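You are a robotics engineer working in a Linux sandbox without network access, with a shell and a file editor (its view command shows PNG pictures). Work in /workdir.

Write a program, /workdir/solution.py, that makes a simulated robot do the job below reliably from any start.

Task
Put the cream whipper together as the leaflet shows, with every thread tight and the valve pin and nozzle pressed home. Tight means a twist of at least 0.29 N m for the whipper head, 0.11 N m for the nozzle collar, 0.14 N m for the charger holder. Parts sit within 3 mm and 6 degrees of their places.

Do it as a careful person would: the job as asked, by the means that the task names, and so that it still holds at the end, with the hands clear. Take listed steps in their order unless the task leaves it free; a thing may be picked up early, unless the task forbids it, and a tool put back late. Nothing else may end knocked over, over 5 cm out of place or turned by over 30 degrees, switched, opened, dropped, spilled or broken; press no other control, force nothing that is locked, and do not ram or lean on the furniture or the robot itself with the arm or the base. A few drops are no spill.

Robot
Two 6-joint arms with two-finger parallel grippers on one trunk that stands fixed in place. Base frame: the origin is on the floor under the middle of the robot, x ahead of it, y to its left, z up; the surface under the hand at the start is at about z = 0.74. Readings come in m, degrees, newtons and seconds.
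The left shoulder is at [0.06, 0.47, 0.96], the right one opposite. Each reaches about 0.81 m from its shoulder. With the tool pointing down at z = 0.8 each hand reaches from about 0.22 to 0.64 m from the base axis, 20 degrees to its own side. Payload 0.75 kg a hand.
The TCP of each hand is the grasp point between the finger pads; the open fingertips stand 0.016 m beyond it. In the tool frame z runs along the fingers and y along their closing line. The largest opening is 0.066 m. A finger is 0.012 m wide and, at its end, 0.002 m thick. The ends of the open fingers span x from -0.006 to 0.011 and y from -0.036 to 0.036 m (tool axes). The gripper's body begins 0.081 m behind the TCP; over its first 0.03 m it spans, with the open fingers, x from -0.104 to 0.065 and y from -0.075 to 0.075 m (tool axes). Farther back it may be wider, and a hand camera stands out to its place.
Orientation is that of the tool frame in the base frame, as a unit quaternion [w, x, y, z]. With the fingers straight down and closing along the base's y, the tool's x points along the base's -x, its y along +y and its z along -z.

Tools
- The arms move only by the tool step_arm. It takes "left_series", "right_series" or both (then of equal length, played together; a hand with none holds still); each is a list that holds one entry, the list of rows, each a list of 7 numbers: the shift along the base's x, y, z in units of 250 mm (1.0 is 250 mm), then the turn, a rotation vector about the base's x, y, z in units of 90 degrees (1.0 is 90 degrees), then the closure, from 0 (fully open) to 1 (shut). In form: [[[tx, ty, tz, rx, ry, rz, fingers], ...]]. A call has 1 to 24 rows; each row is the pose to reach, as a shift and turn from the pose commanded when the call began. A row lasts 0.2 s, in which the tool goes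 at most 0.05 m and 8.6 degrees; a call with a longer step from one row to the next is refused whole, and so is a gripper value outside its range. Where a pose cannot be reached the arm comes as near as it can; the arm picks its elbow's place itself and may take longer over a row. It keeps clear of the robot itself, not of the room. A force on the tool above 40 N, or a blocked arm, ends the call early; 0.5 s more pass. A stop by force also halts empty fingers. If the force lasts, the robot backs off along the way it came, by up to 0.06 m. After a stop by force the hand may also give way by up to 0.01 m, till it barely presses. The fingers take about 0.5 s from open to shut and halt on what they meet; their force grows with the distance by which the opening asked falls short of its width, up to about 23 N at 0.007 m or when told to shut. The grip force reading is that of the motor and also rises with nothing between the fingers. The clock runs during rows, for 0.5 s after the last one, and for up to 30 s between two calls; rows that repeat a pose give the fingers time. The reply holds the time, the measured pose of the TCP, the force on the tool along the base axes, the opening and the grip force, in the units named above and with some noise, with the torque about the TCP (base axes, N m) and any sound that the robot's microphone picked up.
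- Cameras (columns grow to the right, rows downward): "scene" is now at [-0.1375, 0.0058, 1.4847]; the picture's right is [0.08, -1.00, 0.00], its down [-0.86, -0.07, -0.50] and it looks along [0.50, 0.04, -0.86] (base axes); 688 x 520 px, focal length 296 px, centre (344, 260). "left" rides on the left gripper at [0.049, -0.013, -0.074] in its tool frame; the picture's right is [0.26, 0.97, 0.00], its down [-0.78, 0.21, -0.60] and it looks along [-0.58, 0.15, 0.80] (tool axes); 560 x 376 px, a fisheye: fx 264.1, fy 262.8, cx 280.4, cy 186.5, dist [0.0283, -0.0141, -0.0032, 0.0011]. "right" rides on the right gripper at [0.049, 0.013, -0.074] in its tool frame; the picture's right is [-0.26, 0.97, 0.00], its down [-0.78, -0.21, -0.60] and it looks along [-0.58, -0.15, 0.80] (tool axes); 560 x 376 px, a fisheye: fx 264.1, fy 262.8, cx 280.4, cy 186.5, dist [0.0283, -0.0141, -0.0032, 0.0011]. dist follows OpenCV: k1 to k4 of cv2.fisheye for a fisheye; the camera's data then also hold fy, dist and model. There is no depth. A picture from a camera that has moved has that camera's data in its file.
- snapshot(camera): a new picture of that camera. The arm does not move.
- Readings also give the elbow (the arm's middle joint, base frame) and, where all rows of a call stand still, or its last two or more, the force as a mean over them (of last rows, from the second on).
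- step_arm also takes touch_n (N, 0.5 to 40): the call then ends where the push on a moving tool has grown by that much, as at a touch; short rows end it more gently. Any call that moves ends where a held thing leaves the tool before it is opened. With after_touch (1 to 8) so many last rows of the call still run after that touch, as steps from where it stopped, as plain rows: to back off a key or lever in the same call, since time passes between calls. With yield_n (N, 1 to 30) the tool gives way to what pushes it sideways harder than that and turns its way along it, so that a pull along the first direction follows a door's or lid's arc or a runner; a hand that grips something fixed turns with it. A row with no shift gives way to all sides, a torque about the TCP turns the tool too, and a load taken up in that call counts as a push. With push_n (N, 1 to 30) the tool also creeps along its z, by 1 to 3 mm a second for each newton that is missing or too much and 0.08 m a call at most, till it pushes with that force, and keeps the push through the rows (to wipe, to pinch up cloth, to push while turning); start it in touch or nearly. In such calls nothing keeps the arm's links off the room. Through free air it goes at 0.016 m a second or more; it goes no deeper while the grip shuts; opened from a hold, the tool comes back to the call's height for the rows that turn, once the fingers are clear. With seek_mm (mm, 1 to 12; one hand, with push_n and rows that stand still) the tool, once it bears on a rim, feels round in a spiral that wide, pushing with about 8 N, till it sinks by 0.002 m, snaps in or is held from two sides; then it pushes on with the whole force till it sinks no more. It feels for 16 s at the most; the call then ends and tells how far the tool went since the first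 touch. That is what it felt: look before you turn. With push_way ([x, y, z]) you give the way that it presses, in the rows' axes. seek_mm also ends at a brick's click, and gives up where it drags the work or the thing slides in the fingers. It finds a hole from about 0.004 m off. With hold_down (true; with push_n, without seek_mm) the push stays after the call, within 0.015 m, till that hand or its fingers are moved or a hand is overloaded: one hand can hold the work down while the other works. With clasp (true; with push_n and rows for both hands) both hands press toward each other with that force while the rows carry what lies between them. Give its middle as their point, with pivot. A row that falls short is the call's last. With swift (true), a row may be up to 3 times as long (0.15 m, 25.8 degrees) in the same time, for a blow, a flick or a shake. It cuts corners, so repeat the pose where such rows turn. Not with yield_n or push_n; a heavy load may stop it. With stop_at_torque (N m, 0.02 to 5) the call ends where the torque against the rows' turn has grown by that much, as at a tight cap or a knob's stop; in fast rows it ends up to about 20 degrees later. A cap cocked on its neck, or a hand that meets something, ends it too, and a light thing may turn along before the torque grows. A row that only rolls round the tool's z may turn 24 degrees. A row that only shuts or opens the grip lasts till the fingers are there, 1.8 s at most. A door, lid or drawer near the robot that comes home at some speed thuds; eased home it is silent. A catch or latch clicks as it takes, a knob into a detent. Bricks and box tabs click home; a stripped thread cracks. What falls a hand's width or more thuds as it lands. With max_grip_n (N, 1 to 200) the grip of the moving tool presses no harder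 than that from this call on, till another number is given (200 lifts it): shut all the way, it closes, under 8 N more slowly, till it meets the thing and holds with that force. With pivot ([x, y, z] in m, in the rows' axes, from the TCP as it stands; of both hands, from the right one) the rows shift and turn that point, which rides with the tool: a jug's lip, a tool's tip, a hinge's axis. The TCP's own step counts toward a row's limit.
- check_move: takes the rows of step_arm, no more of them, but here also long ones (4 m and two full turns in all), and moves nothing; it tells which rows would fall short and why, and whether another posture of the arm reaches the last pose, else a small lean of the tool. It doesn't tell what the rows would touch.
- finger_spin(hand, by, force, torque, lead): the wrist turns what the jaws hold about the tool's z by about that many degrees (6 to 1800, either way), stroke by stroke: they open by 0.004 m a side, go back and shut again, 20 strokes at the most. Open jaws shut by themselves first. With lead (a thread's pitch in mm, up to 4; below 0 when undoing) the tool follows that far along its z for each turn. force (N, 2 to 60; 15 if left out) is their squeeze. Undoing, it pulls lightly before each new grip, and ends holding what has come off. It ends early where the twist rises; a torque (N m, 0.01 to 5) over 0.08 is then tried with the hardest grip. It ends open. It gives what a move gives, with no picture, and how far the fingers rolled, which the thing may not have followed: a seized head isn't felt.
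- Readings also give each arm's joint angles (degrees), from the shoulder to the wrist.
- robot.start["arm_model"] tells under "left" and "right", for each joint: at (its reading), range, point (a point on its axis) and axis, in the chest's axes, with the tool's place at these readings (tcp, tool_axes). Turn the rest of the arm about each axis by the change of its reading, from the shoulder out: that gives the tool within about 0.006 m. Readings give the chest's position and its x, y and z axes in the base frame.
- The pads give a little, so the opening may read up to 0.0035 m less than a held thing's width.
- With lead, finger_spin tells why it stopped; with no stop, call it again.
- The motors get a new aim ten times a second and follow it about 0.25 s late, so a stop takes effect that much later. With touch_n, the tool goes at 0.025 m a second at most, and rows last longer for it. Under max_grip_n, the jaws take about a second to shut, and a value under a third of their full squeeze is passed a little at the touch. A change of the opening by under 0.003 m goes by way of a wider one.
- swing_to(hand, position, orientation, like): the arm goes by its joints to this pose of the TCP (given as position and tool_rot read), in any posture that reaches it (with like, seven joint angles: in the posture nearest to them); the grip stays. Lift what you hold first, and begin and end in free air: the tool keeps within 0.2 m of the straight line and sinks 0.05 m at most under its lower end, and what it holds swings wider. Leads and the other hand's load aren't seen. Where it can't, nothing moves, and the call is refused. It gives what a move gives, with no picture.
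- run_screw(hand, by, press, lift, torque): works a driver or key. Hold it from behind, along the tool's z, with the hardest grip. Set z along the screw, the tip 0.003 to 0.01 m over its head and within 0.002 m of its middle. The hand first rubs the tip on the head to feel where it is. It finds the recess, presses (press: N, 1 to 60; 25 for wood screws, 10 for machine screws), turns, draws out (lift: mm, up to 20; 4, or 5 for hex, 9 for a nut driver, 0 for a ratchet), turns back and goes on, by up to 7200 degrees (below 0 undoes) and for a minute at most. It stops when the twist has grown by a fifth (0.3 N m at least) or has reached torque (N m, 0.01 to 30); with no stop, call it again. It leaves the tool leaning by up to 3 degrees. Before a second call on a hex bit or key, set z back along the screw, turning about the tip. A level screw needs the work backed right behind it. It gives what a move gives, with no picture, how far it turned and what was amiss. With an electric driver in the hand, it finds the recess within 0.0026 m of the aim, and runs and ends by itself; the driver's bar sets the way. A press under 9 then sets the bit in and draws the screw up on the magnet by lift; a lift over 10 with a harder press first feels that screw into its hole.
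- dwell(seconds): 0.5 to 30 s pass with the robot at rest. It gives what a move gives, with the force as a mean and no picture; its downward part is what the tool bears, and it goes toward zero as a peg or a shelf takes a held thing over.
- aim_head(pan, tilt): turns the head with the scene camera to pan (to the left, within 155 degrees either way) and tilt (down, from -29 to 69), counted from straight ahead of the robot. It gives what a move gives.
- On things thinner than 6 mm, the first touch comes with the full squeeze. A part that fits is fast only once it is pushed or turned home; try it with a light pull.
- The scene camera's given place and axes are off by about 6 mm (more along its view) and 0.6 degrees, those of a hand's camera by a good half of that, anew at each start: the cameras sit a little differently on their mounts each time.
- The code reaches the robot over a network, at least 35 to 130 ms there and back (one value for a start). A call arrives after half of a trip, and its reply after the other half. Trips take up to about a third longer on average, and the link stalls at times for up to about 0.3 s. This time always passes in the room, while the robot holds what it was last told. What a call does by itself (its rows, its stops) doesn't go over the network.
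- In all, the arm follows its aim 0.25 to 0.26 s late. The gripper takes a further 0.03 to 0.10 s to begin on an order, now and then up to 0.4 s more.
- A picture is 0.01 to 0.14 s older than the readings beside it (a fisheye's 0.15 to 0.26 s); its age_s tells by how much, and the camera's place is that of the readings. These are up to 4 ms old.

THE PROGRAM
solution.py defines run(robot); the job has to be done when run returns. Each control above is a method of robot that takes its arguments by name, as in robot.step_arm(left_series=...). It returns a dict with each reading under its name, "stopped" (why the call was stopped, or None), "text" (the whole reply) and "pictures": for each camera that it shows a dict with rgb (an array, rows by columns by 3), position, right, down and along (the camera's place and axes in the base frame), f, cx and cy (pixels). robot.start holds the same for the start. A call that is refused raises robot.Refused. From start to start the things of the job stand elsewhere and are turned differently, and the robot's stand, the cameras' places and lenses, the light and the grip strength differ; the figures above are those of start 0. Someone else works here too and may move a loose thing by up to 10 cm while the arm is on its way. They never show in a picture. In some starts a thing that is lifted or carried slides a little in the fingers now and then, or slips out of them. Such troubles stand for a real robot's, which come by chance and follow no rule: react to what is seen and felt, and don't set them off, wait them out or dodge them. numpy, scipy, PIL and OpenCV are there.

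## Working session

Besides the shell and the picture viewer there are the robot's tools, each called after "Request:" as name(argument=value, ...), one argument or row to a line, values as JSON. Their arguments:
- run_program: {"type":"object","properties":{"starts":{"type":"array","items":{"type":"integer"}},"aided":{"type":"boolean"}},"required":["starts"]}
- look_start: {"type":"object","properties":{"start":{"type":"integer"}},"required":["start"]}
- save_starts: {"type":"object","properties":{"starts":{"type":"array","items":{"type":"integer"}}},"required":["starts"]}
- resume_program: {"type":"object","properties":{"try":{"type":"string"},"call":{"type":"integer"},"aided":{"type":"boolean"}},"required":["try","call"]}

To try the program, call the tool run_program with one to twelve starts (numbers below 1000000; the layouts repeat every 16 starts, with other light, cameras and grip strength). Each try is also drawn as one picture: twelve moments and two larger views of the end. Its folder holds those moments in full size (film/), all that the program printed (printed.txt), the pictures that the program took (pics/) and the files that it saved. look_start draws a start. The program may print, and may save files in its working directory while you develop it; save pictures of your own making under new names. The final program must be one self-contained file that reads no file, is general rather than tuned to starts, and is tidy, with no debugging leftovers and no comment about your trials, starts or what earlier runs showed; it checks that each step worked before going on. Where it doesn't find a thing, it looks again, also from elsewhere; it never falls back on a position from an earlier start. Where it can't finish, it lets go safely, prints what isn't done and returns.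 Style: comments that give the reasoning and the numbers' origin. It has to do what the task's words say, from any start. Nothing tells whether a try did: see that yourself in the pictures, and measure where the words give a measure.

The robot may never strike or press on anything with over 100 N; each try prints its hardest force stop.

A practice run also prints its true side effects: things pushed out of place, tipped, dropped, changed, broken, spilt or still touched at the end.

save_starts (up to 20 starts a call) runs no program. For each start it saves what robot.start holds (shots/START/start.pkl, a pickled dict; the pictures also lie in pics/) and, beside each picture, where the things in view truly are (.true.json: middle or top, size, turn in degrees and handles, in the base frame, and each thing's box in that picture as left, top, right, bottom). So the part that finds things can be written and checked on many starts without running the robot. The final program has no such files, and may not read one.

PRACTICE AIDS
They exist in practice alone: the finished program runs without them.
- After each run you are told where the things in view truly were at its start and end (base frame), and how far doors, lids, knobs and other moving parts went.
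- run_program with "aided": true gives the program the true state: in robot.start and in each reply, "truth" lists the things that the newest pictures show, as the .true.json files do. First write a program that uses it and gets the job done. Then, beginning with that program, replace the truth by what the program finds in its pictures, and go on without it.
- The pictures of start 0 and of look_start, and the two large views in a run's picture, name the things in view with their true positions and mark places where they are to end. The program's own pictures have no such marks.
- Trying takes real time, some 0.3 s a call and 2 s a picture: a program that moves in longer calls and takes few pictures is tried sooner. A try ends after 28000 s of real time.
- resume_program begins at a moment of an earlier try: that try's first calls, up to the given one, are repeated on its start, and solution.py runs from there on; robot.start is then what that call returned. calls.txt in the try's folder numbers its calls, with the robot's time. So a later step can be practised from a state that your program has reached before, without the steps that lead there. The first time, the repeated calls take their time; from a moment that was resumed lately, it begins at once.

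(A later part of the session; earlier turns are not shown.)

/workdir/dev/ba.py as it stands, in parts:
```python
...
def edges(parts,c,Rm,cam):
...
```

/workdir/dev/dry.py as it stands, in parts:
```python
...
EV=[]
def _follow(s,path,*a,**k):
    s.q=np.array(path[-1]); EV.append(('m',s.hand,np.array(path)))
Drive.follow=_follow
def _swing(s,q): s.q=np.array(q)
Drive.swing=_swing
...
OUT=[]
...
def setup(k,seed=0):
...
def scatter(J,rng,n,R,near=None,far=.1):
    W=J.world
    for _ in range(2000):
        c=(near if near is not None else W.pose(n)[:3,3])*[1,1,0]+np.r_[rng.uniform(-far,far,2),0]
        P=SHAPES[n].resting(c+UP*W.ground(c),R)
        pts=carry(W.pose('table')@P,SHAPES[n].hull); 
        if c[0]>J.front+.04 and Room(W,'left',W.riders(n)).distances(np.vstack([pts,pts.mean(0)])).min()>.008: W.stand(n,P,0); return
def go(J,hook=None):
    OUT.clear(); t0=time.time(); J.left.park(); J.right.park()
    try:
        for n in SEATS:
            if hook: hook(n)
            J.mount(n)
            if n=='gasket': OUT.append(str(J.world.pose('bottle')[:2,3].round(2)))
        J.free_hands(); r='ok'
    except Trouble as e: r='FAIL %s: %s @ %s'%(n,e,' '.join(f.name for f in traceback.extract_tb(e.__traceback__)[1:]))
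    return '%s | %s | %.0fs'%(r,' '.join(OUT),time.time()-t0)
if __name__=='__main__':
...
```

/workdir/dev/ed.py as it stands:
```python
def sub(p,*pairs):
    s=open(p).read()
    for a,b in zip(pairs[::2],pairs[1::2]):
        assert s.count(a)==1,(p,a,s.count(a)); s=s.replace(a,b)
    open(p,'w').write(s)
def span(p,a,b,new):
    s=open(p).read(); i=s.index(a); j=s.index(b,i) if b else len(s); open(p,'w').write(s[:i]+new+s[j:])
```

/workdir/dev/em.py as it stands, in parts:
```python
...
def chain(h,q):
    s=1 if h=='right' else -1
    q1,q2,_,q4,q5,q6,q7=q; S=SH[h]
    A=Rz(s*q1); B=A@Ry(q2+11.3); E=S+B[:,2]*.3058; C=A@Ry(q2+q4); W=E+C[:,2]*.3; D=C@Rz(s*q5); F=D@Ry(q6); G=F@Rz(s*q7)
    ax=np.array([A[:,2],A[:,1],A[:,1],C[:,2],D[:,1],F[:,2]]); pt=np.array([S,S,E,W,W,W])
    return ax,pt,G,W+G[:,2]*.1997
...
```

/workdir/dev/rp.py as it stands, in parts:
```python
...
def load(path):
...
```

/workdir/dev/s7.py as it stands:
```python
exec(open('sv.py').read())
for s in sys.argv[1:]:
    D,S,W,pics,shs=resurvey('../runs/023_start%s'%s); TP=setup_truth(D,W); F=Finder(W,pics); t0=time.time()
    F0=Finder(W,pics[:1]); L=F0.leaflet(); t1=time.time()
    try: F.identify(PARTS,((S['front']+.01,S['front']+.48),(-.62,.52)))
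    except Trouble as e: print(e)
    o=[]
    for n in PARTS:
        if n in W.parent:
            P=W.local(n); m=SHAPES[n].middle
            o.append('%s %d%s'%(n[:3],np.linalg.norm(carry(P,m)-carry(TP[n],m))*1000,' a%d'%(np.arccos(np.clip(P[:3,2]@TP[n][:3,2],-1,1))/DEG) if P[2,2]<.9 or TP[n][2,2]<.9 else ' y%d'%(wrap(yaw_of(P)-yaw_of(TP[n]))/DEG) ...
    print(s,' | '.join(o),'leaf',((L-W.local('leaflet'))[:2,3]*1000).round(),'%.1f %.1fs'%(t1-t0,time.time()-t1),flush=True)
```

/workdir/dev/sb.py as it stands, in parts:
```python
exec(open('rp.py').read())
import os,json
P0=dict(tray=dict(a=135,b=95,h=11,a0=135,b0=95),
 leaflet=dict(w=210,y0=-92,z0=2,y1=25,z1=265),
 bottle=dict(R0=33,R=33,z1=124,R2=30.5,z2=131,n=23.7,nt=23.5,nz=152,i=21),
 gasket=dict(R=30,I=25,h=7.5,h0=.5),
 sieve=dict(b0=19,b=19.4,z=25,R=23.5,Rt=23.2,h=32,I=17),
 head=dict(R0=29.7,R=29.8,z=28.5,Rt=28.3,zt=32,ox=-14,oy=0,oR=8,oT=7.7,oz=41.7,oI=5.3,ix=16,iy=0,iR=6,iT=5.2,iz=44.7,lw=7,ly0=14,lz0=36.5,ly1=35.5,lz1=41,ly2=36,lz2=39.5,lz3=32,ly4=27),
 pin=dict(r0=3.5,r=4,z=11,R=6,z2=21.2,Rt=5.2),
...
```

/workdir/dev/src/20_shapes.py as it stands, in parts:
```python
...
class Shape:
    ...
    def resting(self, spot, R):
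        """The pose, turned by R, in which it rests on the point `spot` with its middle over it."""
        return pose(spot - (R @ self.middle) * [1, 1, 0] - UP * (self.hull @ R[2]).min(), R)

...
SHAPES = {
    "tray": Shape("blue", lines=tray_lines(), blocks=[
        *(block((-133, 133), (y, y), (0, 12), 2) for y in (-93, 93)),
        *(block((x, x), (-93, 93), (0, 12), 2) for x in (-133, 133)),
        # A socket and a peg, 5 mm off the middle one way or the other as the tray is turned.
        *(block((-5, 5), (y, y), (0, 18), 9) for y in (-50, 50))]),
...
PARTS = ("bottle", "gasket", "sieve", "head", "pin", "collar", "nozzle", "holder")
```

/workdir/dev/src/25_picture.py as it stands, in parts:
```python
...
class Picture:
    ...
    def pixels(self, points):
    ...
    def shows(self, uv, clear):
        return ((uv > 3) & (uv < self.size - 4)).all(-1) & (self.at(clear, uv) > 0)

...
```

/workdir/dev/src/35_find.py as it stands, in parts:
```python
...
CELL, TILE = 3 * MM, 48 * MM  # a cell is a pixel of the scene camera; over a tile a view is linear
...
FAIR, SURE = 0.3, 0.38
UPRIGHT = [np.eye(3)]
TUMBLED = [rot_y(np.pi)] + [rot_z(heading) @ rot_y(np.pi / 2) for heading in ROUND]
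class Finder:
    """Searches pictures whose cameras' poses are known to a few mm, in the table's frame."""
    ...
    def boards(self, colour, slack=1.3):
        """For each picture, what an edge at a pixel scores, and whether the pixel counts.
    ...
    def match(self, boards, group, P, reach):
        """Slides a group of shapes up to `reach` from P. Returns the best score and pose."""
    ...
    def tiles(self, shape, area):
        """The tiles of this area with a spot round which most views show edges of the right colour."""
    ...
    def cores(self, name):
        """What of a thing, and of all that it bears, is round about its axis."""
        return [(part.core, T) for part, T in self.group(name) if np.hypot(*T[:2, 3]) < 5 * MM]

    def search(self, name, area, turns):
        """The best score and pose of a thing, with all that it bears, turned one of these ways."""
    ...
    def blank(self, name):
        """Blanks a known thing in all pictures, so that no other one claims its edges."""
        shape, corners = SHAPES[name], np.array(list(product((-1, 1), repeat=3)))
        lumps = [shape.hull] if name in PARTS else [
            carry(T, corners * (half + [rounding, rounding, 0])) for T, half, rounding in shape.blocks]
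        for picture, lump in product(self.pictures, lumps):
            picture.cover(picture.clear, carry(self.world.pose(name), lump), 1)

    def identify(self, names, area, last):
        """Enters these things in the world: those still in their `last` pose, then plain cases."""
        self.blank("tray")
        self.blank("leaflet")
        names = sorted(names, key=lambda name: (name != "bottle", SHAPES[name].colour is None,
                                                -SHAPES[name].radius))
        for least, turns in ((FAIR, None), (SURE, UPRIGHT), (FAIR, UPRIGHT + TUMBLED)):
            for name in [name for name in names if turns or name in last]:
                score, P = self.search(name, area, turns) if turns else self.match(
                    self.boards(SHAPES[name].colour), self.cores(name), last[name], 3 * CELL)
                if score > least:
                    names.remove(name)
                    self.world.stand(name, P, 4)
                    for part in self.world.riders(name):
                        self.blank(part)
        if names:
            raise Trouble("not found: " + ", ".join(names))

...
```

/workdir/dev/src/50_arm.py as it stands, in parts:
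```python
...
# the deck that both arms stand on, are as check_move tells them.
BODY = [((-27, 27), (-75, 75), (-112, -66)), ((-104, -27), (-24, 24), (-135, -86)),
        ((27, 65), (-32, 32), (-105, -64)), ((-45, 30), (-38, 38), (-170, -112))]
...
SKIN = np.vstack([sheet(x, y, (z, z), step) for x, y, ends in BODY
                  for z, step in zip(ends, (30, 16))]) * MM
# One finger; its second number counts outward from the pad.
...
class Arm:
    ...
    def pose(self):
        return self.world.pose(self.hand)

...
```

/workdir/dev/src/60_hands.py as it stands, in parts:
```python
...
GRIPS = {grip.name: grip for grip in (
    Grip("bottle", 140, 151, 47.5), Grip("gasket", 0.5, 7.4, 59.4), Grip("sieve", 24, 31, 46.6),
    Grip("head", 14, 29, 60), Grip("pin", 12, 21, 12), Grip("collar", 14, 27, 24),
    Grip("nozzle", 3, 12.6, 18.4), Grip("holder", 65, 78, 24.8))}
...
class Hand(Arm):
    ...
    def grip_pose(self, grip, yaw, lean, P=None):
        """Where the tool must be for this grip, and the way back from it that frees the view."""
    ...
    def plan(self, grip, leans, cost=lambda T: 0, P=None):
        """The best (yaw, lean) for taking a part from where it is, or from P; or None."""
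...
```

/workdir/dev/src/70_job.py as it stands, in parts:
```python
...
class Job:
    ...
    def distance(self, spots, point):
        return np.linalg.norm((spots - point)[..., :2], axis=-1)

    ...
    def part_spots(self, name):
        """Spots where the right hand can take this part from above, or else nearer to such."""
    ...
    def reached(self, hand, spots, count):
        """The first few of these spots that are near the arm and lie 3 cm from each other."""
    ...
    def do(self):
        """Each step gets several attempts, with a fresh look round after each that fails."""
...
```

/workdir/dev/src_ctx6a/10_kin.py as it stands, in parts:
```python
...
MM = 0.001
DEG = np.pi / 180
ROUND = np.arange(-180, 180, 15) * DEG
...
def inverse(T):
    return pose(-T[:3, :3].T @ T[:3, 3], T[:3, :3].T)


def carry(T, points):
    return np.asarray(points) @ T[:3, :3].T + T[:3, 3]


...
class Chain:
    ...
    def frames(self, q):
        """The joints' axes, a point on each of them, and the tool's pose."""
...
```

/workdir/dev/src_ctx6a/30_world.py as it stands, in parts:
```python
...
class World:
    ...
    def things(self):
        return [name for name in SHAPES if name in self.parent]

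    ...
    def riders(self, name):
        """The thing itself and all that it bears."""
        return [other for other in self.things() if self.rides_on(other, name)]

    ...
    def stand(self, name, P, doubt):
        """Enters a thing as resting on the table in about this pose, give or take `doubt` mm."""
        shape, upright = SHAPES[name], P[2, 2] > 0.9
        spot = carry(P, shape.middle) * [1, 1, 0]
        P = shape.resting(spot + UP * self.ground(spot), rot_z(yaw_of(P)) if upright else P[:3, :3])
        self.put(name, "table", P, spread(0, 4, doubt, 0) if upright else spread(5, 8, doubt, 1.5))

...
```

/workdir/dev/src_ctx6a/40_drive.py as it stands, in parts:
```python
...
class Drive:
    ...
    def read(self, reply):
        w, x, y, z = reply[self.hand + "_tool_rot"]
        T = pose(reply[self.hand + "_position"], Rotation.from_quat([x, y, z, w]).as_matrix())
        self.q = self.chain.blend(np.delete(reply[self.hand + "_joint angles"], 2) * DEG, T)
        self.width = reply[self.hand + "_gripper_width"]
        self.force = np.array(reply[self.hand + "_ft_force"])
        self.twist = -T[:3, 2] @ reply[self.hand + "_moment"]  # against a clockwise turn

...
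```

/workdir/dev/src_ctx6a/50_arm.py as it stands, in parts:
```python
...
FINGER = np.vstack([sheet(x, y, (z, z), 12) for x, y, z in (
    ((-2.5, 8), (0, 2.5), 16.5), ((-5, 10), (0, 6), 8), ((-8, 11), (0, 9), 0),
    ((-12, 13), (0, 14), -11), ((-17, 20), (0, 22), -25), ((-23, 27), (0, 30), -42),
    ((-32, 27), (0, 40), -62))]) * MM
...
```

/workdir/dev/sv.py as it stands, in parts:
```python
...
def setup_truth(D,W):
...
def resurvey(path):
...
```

```bash
cd /workdir/dev; cat > t.py <<'EOF'
exec(open('ed.py').read())
sub('rp.py',"    T={}\n","""    import os
    if os.path.exists(path+'/pics.bin'):
        f=open(path+'/pics.bin','rb')
        while f.peek(1):
            k,pics,st=pickle.load(f); D['log'][k]['r']['pictures']=pics; D['log'][k]['world']=st
    T={}
""")
sub('s7.py',"(-.62,.52)))","(-.62,.52)),{})")
sub('dry.py',"    s.q=np.array(path[-1]); EV.append(('m',s.hand,np.array(path)))","""    s.q=np.array(path[-1]); EV.append(('m',s.hand,np.array(path)))
    for q in np.array(path)[::2]:
        _,j,T=s.chain.frames(q); P=np.vstack([carry(T,SKIN),T[:3,3],j[3]-[.02,0,.02]]); DK.append((P[:,::2]-DECK).max(1).min())""",
"EV=[]","EV=[]; DK=[]","OUT.clear(); t0","OUT.clear(); DK.clear(); t0","return '%s | %s | %.0fs'%(r,' '.join(OUT),time.time()-t0)","return '%s | %s | %.0fs deck %.0f'%(r,' '.join(OUT),time.time()-t0,min(DK)*1000)")
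exec(open('dbg.py').read())
o=[]
for h,T in pickle.load(open('okp.pkl','rb')):
    f=FINGER+[0,.033,0]; P=np.vstack([carry(T,np.vstack([SKIN,f,f*[1,-1,1]]))]); d=(P[:,::2]-DECK).max(1).min()
    w=carry(T,[0,0,-.2]); d=min(d,np.linalg.norm(np.maximum(w[::2]-DECK,0))-.026); o.append(d*1000)
    if d>0.001: print(h,T[:3,3].round(3),T[:3,2].round(1),T[:3,0].round(1),round(d*1000))
print(np.percentile(o,[0,10,50,90,100]))
EOF
python3 t.py; export OMP_NUM_THREADS=1 OPENBLAS_NUM_THREADS=1; ls -d ../runs/023_*|tr '\n' ' '; (/usr/bin/time -f %MkB python3 s7.py 16 17 18 19 20 21 > o1.txt 2>&1 &  timeout 550 python3 dry.py plain 1 0 1 2 3 4 5 6 7 8 9 10 11 12 13 14 15 > o2.txt 2>&1; wait); cat o1.txt o2.txt | cut -c1-220
```

```text
left [ 0.32 -0.1   0.79] [ 0.4 -0.9 -0. ] [-0.  0. -1.] 12
right [ 0.32 -0.1   0.74] [ 0.7  0.  -0.7] [-0.7  0.  -0.7] 2
right [ 0.3  -0.1   0.82] [ 0.7  0.  -0.7] [-0. -1. -0.] 3
right [ 0.32 -0.1   0.82] [ 0.7  0.  -0.7] [ 0.5 -0.7  0.5] 6
right [ 0.34 -0.1   0.83] [ 0.7  0.  -0.7] [ 0.7 -0.   0.7] 11
right [0.17 0.1  0.94] [ 0.  1. -0.] [0. 0. 1.] 4
right [0.18 0.1  0.94] [ 0.  1. -0.] [0. 0. 1.] 3
right [0.19 0.1  0.94] [ 0.  1. -0.] [0. 0. 1.] 3
[-38.   -16.2   -8.    -1.06  11.69]
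../runs/023_start16 ../runs/023_start17 ../runs/023_start18 ../runs/023_start19 ../runs/023_start20 ../runs/023_start22 ../runs/023_start24 ../runs/023_start25 ../runs/023_start27 ../runs/023_start28 ../runs/023_start30 ../runs/023_start31 bash: line 182: /usr/bin/time: No such file or directory
0  ok | mv:bot mv:gas [ 0.41 -0.15] mv:sie mv:hea mv:pinL mv:pin mv:col mv:hol | 28s deck 27
1  ok | mv:gas [ 0.34 -0.13] mv:sie mv:hea mv:col mv:hol | 26s deck 10
2  ok | mv:bot mv:gas [ 0.34 -0.15] mv:sie mv:col | 21s deck 22
3  ok | [ 0.31 -0.19] mv:sie mv:pin mv:col mv:noz mv:hol | 16s deck 5
4  ok | mv:bot mv:gas [ 0.36 -0.19] mv:col mv:noz | 21s deck 16
5  ok | mv:bot mv:gas [ 0.32 -0.05] mv:sie mv:hea mv:noz mv:noz mv:hol mv:hol | 32s deck 38
6  ok | mv:gas [ 0.34 -0.12] mv:sie mv:col mv:noz mv:hol | 20s deck 27
7  ok | mv:bot mv:gas [ 0.32 -0.19] mv:col mv:hol | 20s deck 22
8  ok | mv:bot mv:gas mv:gas [ 0.33 -0.2 ] mv:sie mv:hea mv:hol | 23s deck 42
9  ok | mv:bot mv:gas [ 0.43 -0.14] mv:sie mv:hea mv:pin | 21s deck 10
10  ok | mv:gas [ 0.43 -0.15] mv:sie mv:hea mv:pin mv:col mv:noz mv:hol | 27s deck 34
11  ok | mv:bot mv:gas mv:gas [ 0.36 -0.18] mv:hol mv:hea mv:pinL mv:pin mv:noz | 26s deck 22
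12  ok | mv:bot mv:gas [ 0.37 -0.14] mv:hea | 26s deck 10
13  ok | mv:gas [ 0.33 -0.08] mv:sie mv:hea mv:hea mv:pin mv:noz mv:hol | 27s deck 12
14  ok | mv:bot mv:gas [ 0.3  -0.21] mv:sie mv:hea mv:col mv:hol | 17s deck 12
15  ok | mv:bot mv:gas [ 0.43 -0.15] mv:sie mv:hea mv:col mv:hol | 23s deck 15
```

```bash
cd /workdir/dev; cat > t.py <<'EOF'
exec(open('ed.py').read())
sub('src/50_arm.py','((-104, -27), (-24, 24), (-135, -86))','((-108, -27), (-24, 24), (-135, -86))',
'for z, step in zip(ends, (30, 16))]) * MM','for z, step in zip(np.linspace(*ends, 3), (30, 30, 16))]) * MM')
EOF
python3 t.py; echo "import resource; print('maxrss MB',resource.getrusage(0).ru_maxrss//1024)" >> s7.py; export OMP_NUM_THREADS=1 OPENBLAS_NUM_THREADS=1; ( (python3 s7.py 16; python3 s7.py 17 18 19 20 22 24 25 27 28 30 31) > o1.txt 2>&1 &  timeout 570 python3 dry.py move 2 0 1 2 3 4 5 6 7 8 9 10 11 12 13 14 15 > o2.txt 2>&1; wait); cat o1.txt o2.txt | cut -c1-220
```

```text
not found: pin
16 bot 2 | gas 2 | sie 0 | hea 1 y1 | col 1 | noz 2 | hol 1 leaf [ 4. -2.] 5.0 22.6s
maxrss MB 254
17 bot 1 | gas 0 | sie 1 | hea 1 y5 | pin 2 | col 0 | noz 0 | hol 1 leaf [-1.  2.] 5.2 20.7s
18 bot 1 | gas 0 | sie 0 | hea 1 y-2 | pin 1 | col 1 | noz 0 | hol 1 leaf [-36.  10.] 5.0 22.6s
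19 bot 2 | gas 1 | sie 0 | hea 1 y-2 | pin 3 | col 0 | noz 2 | hol 2 leaf [1. 1.] 4.9 20.6s
20 bot 2 | gas 1 | sie 1 | hea 1 y-4 | pin 0 | col 1 | noz 2 | hol 2 leaf [ 8. -1.] 5.1 20.1s
22 bot 4 | gas 0 | sie 1 | hea 0 y-3 | pin 0 | col 1 | noz 1 | hol 1 leaf [ 5. -4.] 4.4 18.6s
24 bot 2 | gas 1 | sie 0 | hea 0 y-2 | pin 1 | col 3 | noz 1 | hol 2 leaf [  5. -19.] 4.4 18.5s
25 bot 0 | gas 0 | sie 1 | hea 1 y0 | pin 0 | col 3 | noz 3 | hol 0 leaf [-5. -8.] 4.7 146.2s
27 bot 2 | gas 1 | sie 3 | hea 1 y-4 | pin 1 a0 | col 1 | noz 1 | hol 0 leaf [-9.  8.] 4.8 20.8s
28 bot 0 | gas 2 | sie 1 | hea 1 y0 | pin 3 | col 2 | noz 2 | hol 1 leaf [-8.  5.] 3.1 40.9s
30 bot 1 | gas 1 | sie 1 | hea 1 y-2 | pin 1 | col 0 | noz 1 | hol 0 leaf [-4.  6.] 4.5 25.5s
31 bot 1 | gas 1 | sie 1 | hea 1 y1 | pin 0 | col 2 | noz 2 | hol 1 leaf [6. 0.] 4.6 13.7s
maxrss MB 339
0  ok | mv:bot mv:gas [ 0.41 -0.15] mv:sie mv:hea mv:pinL mv:pin mv:col mv:hol | 32s deck 8
1  ok | mv:gas [ 0.34 -0.13] mv:sie mv:hea mv:col mv:hol | 32s deck 4
2  ok | mv:bot mv:gas [ 0.34 -0.15] mv:sie mv:sie | 21s deck 36
3  ok | [ 0.31 -0.19] mv:sie mv:pin mv:col mv:noz mv:hol | 16s deck 10
4  ok | mv:bot mv:gas [ 0.36 -0.19] mv:col mv:noz | 18s deck 6
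5  ok | mv:bot mv:gas mv:gas [ 0.32 -0.05] mv:sie mv:sie mv:hea mv:noz mv:noz mv:hol mv:hol | 37s deck 33
6  ok | mv:gas [ 0.34 -0.12] mv:sie mv:col mv:noz mv:hol | 22s deck 27
7  ok | mv:bot mv:gas mv:gas [ 0.32 -0.19] mv:col mv:hol | 17s deck 20
8  ok | mv:gas mv:gas [ 0.41 -0.14] mv:sie mv:hea mv:hol | 33s deck 39
9  ok | mv:bot mv:gas [ 0.43 -0.15] mv:sie mv:hea mv:pin | 20s deck 9
10  FAIL nozzle: neither hand can move the nozzle @ mount fetch rel relocate | mv:gas [ 0.43 -0.15] mv:sie mv:hea mv:pin mv:col | 16s deck 33
11  ok | mv:bot mv:gas mv:gas [ 0.36 -0.18] mv:hol mv:hea mv:pinL mv:pin mv:noz | 25s deck 31
12  ok | mv:gas [ 0.3  -0.15] mv:hea | 13s deck 11
13  ok | mv:gas [ 0.33 -0.08] mv:sie mv:hea mv:hea mv:pin mv:noz mv:hol | 36s deck 3
14  ok | mv:bot mv:gas [ 0.3  -0.21] mv:sie mv:hea mv:col mv:hol | 19s deck 22
15  ok | mv:bot mv:gas [ 0.43 -0.15] mv:sie mv:hea mv:col mv:hol | 22s deck 12
```

```bash
cd /workdir/dev; cat > s8.py <<'EOF'
exec(open('sv.py').read())
_s=Finder.search
def srch(f,n,a,t):
    t0=time.time(); r=_s(f,n,a,t); print('   ',n,len(t),'%.2f'%r[0],r[1] is not None and (np.linalg.norm(carry(r[1],SHAPES[n].middle)-carry(TP[n],SHAPES[n].middle))*1000).round(),len(f.tiles(SHAPES[n],a)),'tiles %.1fs'%(time.time()-t0),flush=True); return r
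Finder.search=srch
for s in sys.argv[1:]:
    D,S,W,pics,shs=resurvey('../runs/023_start%s'%s); TP=setup_truth(D,W); F=Finder(W,pics); print(s)
    if s=='16':
        ims=[]
        for p in pics:
            uv=p.pixels(carry(W.pose('table')@TP['pin'],SHAPES['pin'].middle)); c=uv.astype(int); r=25
            if p.shows(uv,p.clear):
                crop=lambda a:cv2.resize(np.pad(a,((r,r),(r,r),(0,0)))[c[1]:c[1]+2*r,c[0]:c[0]+2*r],None,fx=3,fy=3,interpolation=cv2.INTER_NEAREST)
                e=p.rgb.copy(); e[~p.tints['brass']]//=3; e[p.edges.min(0)==0]=(255,0,255)
                ims.append(np.vstack([crop(p.rgb),crop(e)]))
        cv2.imwrite('/tmp/a.png',np.hstack(ims)[...,::-1])
    try: F.identify(PARTS,((S['front']+.01,S['front']+.48),(-.62,.52)),{})
    except Trouble as e: print(e)
EOF
export OMP_NUM_THREADS=1 OPENBLAS_NUM_THREADS=1; (python3 s8.py 16 28 27 > o1.txt 2>&1 & python3 s8.py 25 > o2.txt 2>&1; wait); cat o1.txt o2.txt
```

```text
16
    bottle 1 0.38 2.0 178 tiles 5.6s
    gasket 1 0.57 2.0 23 tiles 0.8s
    collar 1 0.42 1.0 49 tiles 1.3s
    nozzle 1 0.50 3.0 7 tiles 0.4s
    pin 1 0.23 9.0 2 tiles 0.3s
    head 1 0.44 1.0 165 tiles 6.1s
    sieve 1 0.56 1.0 145 tiles 4.1s
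    holder 1 0.58 1.0 109 tiles 2.5s
    pin 26 0.26 1.0 2 tiles 1.6s
not found: pin
28
    bottle 1 0.49 1.0 146 tiles 5.1s
    gasket 1 0.66 2.0 20 tiles 1.0s
    collar 1 0.34 2.0 58 tiles 2.3s
    nozzle 1 0.40 2.0 8 tiles 0.6s
    pin 1 0.44 3.0 2 tiles 0.4s
    head 1 0.55 1.0 146 tiles 6.4s
    sieve 1 0.62 1.0 132 tiles 3.0s
    holder 1 0.41 2.0 114 tiles 1.9s
    collar 26 0.34 2.0 45 tiles 22.3s
27
    bottle 1 0.47 2.0 183 tiles 5.5s
    gasket 1 0.77 1.0 22 tiles 0.8s
    collar 1 0.45 1.0 51 tiles 1.5s
    nozzle 1 0.45 1.0 4 tiles 0.4s
    pin 1 0.24 6.0 4 tiles 0.4s
    head 1 0.47 2.0 163 tiles 5.3s
    sieve 1 0.44 4.0 150 tiles 3.3s
    holder 1 0.57 0.0 125 tiles 2.7s
    pin 26 0.35 2.0 4 tiles 2.3s
25
    bottle 1 0.37 1.0 168 tiles 4.3s
    gasket 1 0.69 1.0 21 tiles 0.8s
    collar 1 0.43 3.0 57 tiles 1.7s
    nozzle 1 0.51 3.0 8 tiles 0.5s
    pin 1 0.46 1.0 4 tiles 0.4s
    head 1 0.47 1.0 157 tiles 6.1s
    sieve 1 0.55 2.0 148 tiles 4.7s
    holder 1 0.49 1.0 125 tiles 3.0s
    bottle 26 0.37 1.0 162 tiles 107.0s
```

View /tmp/a.png

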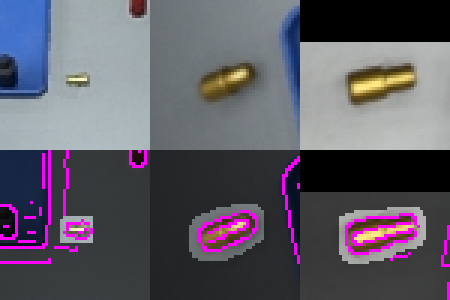

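```bash
cd /workdir/dev; cat > t.py <<'EOF'
exec(open('ed.py').read())
span('src/35_find.py','        for least, turns in ((FAIR, None)','        if names:','''        areas = dict.fromkeys(names, area)
        for turns in (None, UPRIGHT, UPRIGHT + TUMBLED):
            for name in [name for name in names if turns or name in last]:
                colour = SHAPES[name].colour
                score, P = (self.search(name, areas[name], turns) if turns else
                            self.match(self.boards(colour), self.cores(name), last[name], 3 * CELL))
                # No clutter is red or brass, so for such parts less will do.
                if score > (SURE if turns is UPRIGHT else FAIR - 0.08 * (colour in ("red", "brass"))):
                    names.remove(name)
                    self.world.stand(name, P, 4)
                    for part in self.world.riders(name):
                        self.blank(part)
                elif score > FAIR + 0.03:  # it is about there, but may have fallen over
                    areas[name] = P[:2, 3:] + [-TILE, TILE]
''')
sub('dry.py',"""r='FAIL %s: %s @ %s'%(n,e,""","""r='FAIL %s %s bot %s: %s @ %s'%(n,J.world.pose(n)[:3,3].round(3),J.world.pose('bottle')[:2,3].round(3),e,""")
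EOF
python3 t.py; export OMP_NUM_THREADS=1 OPENBLAS_NUM_THREADS=1; ( (python3 s7.py 16 25; timeout 400 python3 dry.py move 2 10;  timeout 400 python3 dry.py drop 1 0 1 2 3 4 5 6 ) > o1.txt 2>&1 &  timeout 570 python3 dry.py drop 1 7 8 9 10 11 12 13 14 15 > o2.txt 2>&1; wait); cat o1.txt o2.txt | cut -c1-220
```

```text
16 bot 2 | gas 2 | sie 0 | hea 1 y1 | pin 1 a4 | col 1 | noz 2 | hol 1 leaf [ 4. -2.] 3.0 17.0s
25 bot 0 | gas 0 | sie 1 | hea 1 y0 | pin 0 | col 3 | noz 3 | hol 0 leaf [-5. -8.] 3.8 24.1s
maxrss MB 297
10  FAIL nozzle [0.67 0.17 0.74] bot [ 0.43 -0.15]: neither hand can move the nozzle @ mount fetch rel relocate | mv:gas [ 0.43 -0.15] mv:sie mv:hea mv:pin mv:col | 17s deck 33
0 gasket ok | mv:bot [ 0.38 -0.13] mv:sie mv:hea mv:pinL mv:pin mv:col mv:hol | 20s deck 23
1 sieve FAIL sieve [ 0.29 -0.08  0.77] bot [ 0.35 -0.19]: neither hand can move the sieve @ mount fetch rel relocate | mv:gas [ 0.34 -0.13] mv:bot | 14s deck 13
2 head ok | mv:bot mv:gas [ 0.34 -0.15] mv:sie mv:heaL mv:hea mv:col | 16s deck 22
3 pin ok | [ 0.31 -0.19] mv:sie mv:pinL mv:pin mv:col mv:noz mv:hol | 17s deck 5
4 collar ok | mv:bot mv:gas [ 0.36 -0.19] mv:colL mv:col mv:noz | 23s deck 21
5 nozzle FAIL nozzle [ 0.46 -0.18  0.75] bot [ 0.32 -0.05]: the right hand cannot get at the nozzle @ mount fetch | mv:bot mv:gas [ 0.32 -0.05] mv:sie mv:hea mv:nozL mv:nozL mv:nozL mv:nozL mv:nozL mv:nozL mv:nozL mv:noz
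6 holder ok | mv:gas [ 0.34 -0.12] mv:sie mv:col mv:noz mv:hol | 15s deck 27
7 bottle ok | mv:botL mv:bot mv:gas [ 0.33 -0.2 ] mv:col mv:hol | 14s deck 5
8 gasket ok | mv:bot [ 0.33 -0.2 ] mv:sie mv:hea mv:hol | 15s deck 40
9 sieve ok | mv:bot mv:gas [ 0.43 -0.14] mv:sieL mv:sie mv:hea mv:pin | 19s deck 10
10 head ok | mv:gas [ 0.43 -0.15] mv:sie mv:heaL mv:hea mv:pin mv:col mv:noz mv:hol | 27s deck 22
11 pin FAIL pin [ 0.5  -0.25  0.75] bot [ 0.36 -0.18]: neither hand can move the pin @ mount fetch rel relocate | mv:bot mv:gas mv:gas [ 0.36 -0.18] mv:hol mv:hea | 9s deck 22
12 collar FAIL collar [ 0.39 -0.24  0.75] bot [ 0.37 -0.14]: neither hand can move the collar @ mount fetch rel relocate | mv:bot mv:gas [ 0.37 -0.14] mv:hea | 11s deck 10
13 nozzle FAIL nozzle [0.39 0.01 0.75] bot [ 0.33 -0.07]: neither hand can move the nozzle @ mount fetch rel relocate | mv:gas [ 0.33 -0.08] mv:sie mv:hea mv:hea mv:pin | 29s deck 12
14 holder ok | mv:bot mv:gas [ 0.3  -0.21] mv:sie mv:hea mv:col mv:holL mv:hol | 14s deck 12
15 bottle ok | mv:botL mv:bot mv:gas [ 0.38 -0.18] mv:sie mv:hea mv:col mv:hol | 19s deck 8
```

```bash
cd /workdir/dev; cat > d2.py <<'EOF'
__name__='x'; exec(open('dry.py').read())
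seed=int(sys.argv[1])
for k in map(int,sys.argv[2:]):
    J,rng=setup(k,seed); who=PARTS[(k+seed)%8]; R=np.eye(3) if who=='gasket' else TUMBLED[0] if who=='head' or (who=='sieve' and rng.random()<.5) else TUMBLED[rng.integers(1,25)]
    def hook(n):
        if n==who: scatter(J,rng,who,R,J.world.pose('bottle')[:3,3],.16)
    print(go(J,hook)[:120]); W=J.world; g=GRIPS[who]
    print(' axis',W.pose(who)[:3,2],'near',[(n,W.pose(n)[:2,3]) for n in W.things() if W.parent[n]=='table' and n!=who and J.distance(W.pose(n)[:3,3],W.pose(who)[:3,3])<.2])
    for h in (J.right,J.left):
        ways=[w for w in (h.plan(g,[l]) for l in ROUND) if w]; print(' ',h.hand,[tuple((np.array(w)/DEG).round()) for w in ways])
        sp=J.reached(h,J.part_spots(who),40)
        for w in ways:
            tool=inverse(W.pose(who))@h.grip_pose(g,*w)[0]
            print('    ',round(w[1]/DEG),len(sp),[sum(J.resting(h,g,tool,s,t) is not None for s in sp[:12]) for t in (0,np.pi/2)])
EOF
export OMP_NUM_THREADS=1 OPENBLAS_NUM_THREADS=1; ( timeout 400 python3 d2.py 1 1 5 > o1.txt 2>&1 &  timeout 570 python3 d2.py 1 11 12 13 > o2.txt 2>&1; wait); cat o1.txt o2.txt | cut -c1-320
```

```text
FAIL sieve [ 0.29 -0.08  0.77] bot [ 0.35 -0.19]: neither hand can move the sieve @ mount fetch rel relocate | mv:gas [ 
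 axis [ 0.  0. -1.] near [('bottle', array([ 0.35, -0.19])), ('head', array([0.44, 0.04])), ('pin', array([0.26, 0.01])), ('holder', array([0.28, 0.1 ]))]
  right [(np.float64(-60.0), np.float64(-180.0)), (np.float64(-45.0), np.float64(-165.0)), (np.float64(-75.0), np.float64(-150.0)), (np.float64(150.0), np.float64(150.0)), (np.float64(150.0), np.float64(165.0))]
     -180 40 [0, 0]
     -165 40 [0, 0]
     -150 40 [0, 0]
     150 40 [0, 0]
     165 40 [0, 0]
  left [(np.float64(-60.0), np.float64(-165.0)), (np.float64(-60.0), np.float64(-150.0)), (np.float64(120.0), np.float64(135.0)), (np.float64(90.0), np.float64(150.0)), (np.float64(105.0), np.float64(165.0))]
     -165 12 [0, 0]
     -150 12 [0, 0]
     135 12 [0, 0]
     150 12 [0, 0]
     165 12 [0, 0]
FAIL nozzle [ 0.46 -0.18  0.75] bot [ 0.32 -0.05]: the right hand cannot get at the nozzle @ mount fetch | mv:bot mv:gas
 axis [ 0. -1.  0.] near [('bottle', array([ 0.32, -0.05]))]
  right [(np.float64(0.0), np.float64(-120.0)), (np.float64(0.0), np.float64(-105.0)), (np.float64(0.0), np.float64(-90.0)), (np.float64(0.0), np.float64(-75.0)), (np.float64(0.0), np.float64(-60.0)), (np.float64(-180.0), np.float64(45.0)), (np.float64(-180.0), np.float64(60.0)), (np.float64(-180.0), np.float64(75.0)),
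     -120 40 [0, 8]
     -105 40 [0, 12]
     -90 40 [0, 12]
     -75 40 [0, 12]
     -60 40 [0, 12]
     45 40 [0, 12]
     60 40 [0, 12]
     75 40 [0, 12]
     90 40 [0, 12]
     105 40 [0, 12]
     120 40 [0, 8]
  left []
FAIL pin [ 0.5  -0.25  0.75] bot [ 0.36 -0.18]: neither hand can move the pin @ mount fetch rel relocate | mv:bot mv:gas
 axis [0. 1. 0.] near [('bottle', array([ 0.36, -0.18])), ('collar', array([ 0.47, -0.24])), ('holder', array([ 0.51, -0.19]))]
  right []
  left []
FAIL collar [ 0.39 -0.24  0.75] bot [ 0.37 -0.14]: neither hand can move the collar @ mount fetch rel relocate | mv:bot 
 axis [-0.97  0.26  0.  ] near [('leaflet', array([ 0.58, -0.19])), ('bottle', array([ 0.37, -0.14])), ('nozzle', array([ 0.31, -0.25])), ('holder', array([ 0.43, -0.25]))]
  right []
  left []
FAIL nozzle [0.39 0.01 0.75] bot [ 0.33 -0.07]: neither hand can move the nozzle @ mount fetch rel relocate | mv:gas [ 0
 axis [0.26 0.97 0.  ] near [('tray', array([0.36, 0.13])), ('leaflet', array([ 0.57, -0.04])), ('bottle', array([ 0.33, -0.07]))]
  right []
  left [(np.float64(0.0), np.float64(-90.0)), (np.float64(0.0), np.float64(-75.0)), (np.float64(0.0), np.float64(-60.0)), (np.float64(-180.0), np.float64(45.0)), (np.float64(-180.0), np.float64(60.0)), (np.float64(-180.0), np.float64(75.0))]
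     -90 4 [0, 0]
     -75 4 [0, 0]
     -60 4 [0, 0]
     45 4 [0, 0]
     60 4 [0, 0]
     75 4 [0, 0]
```

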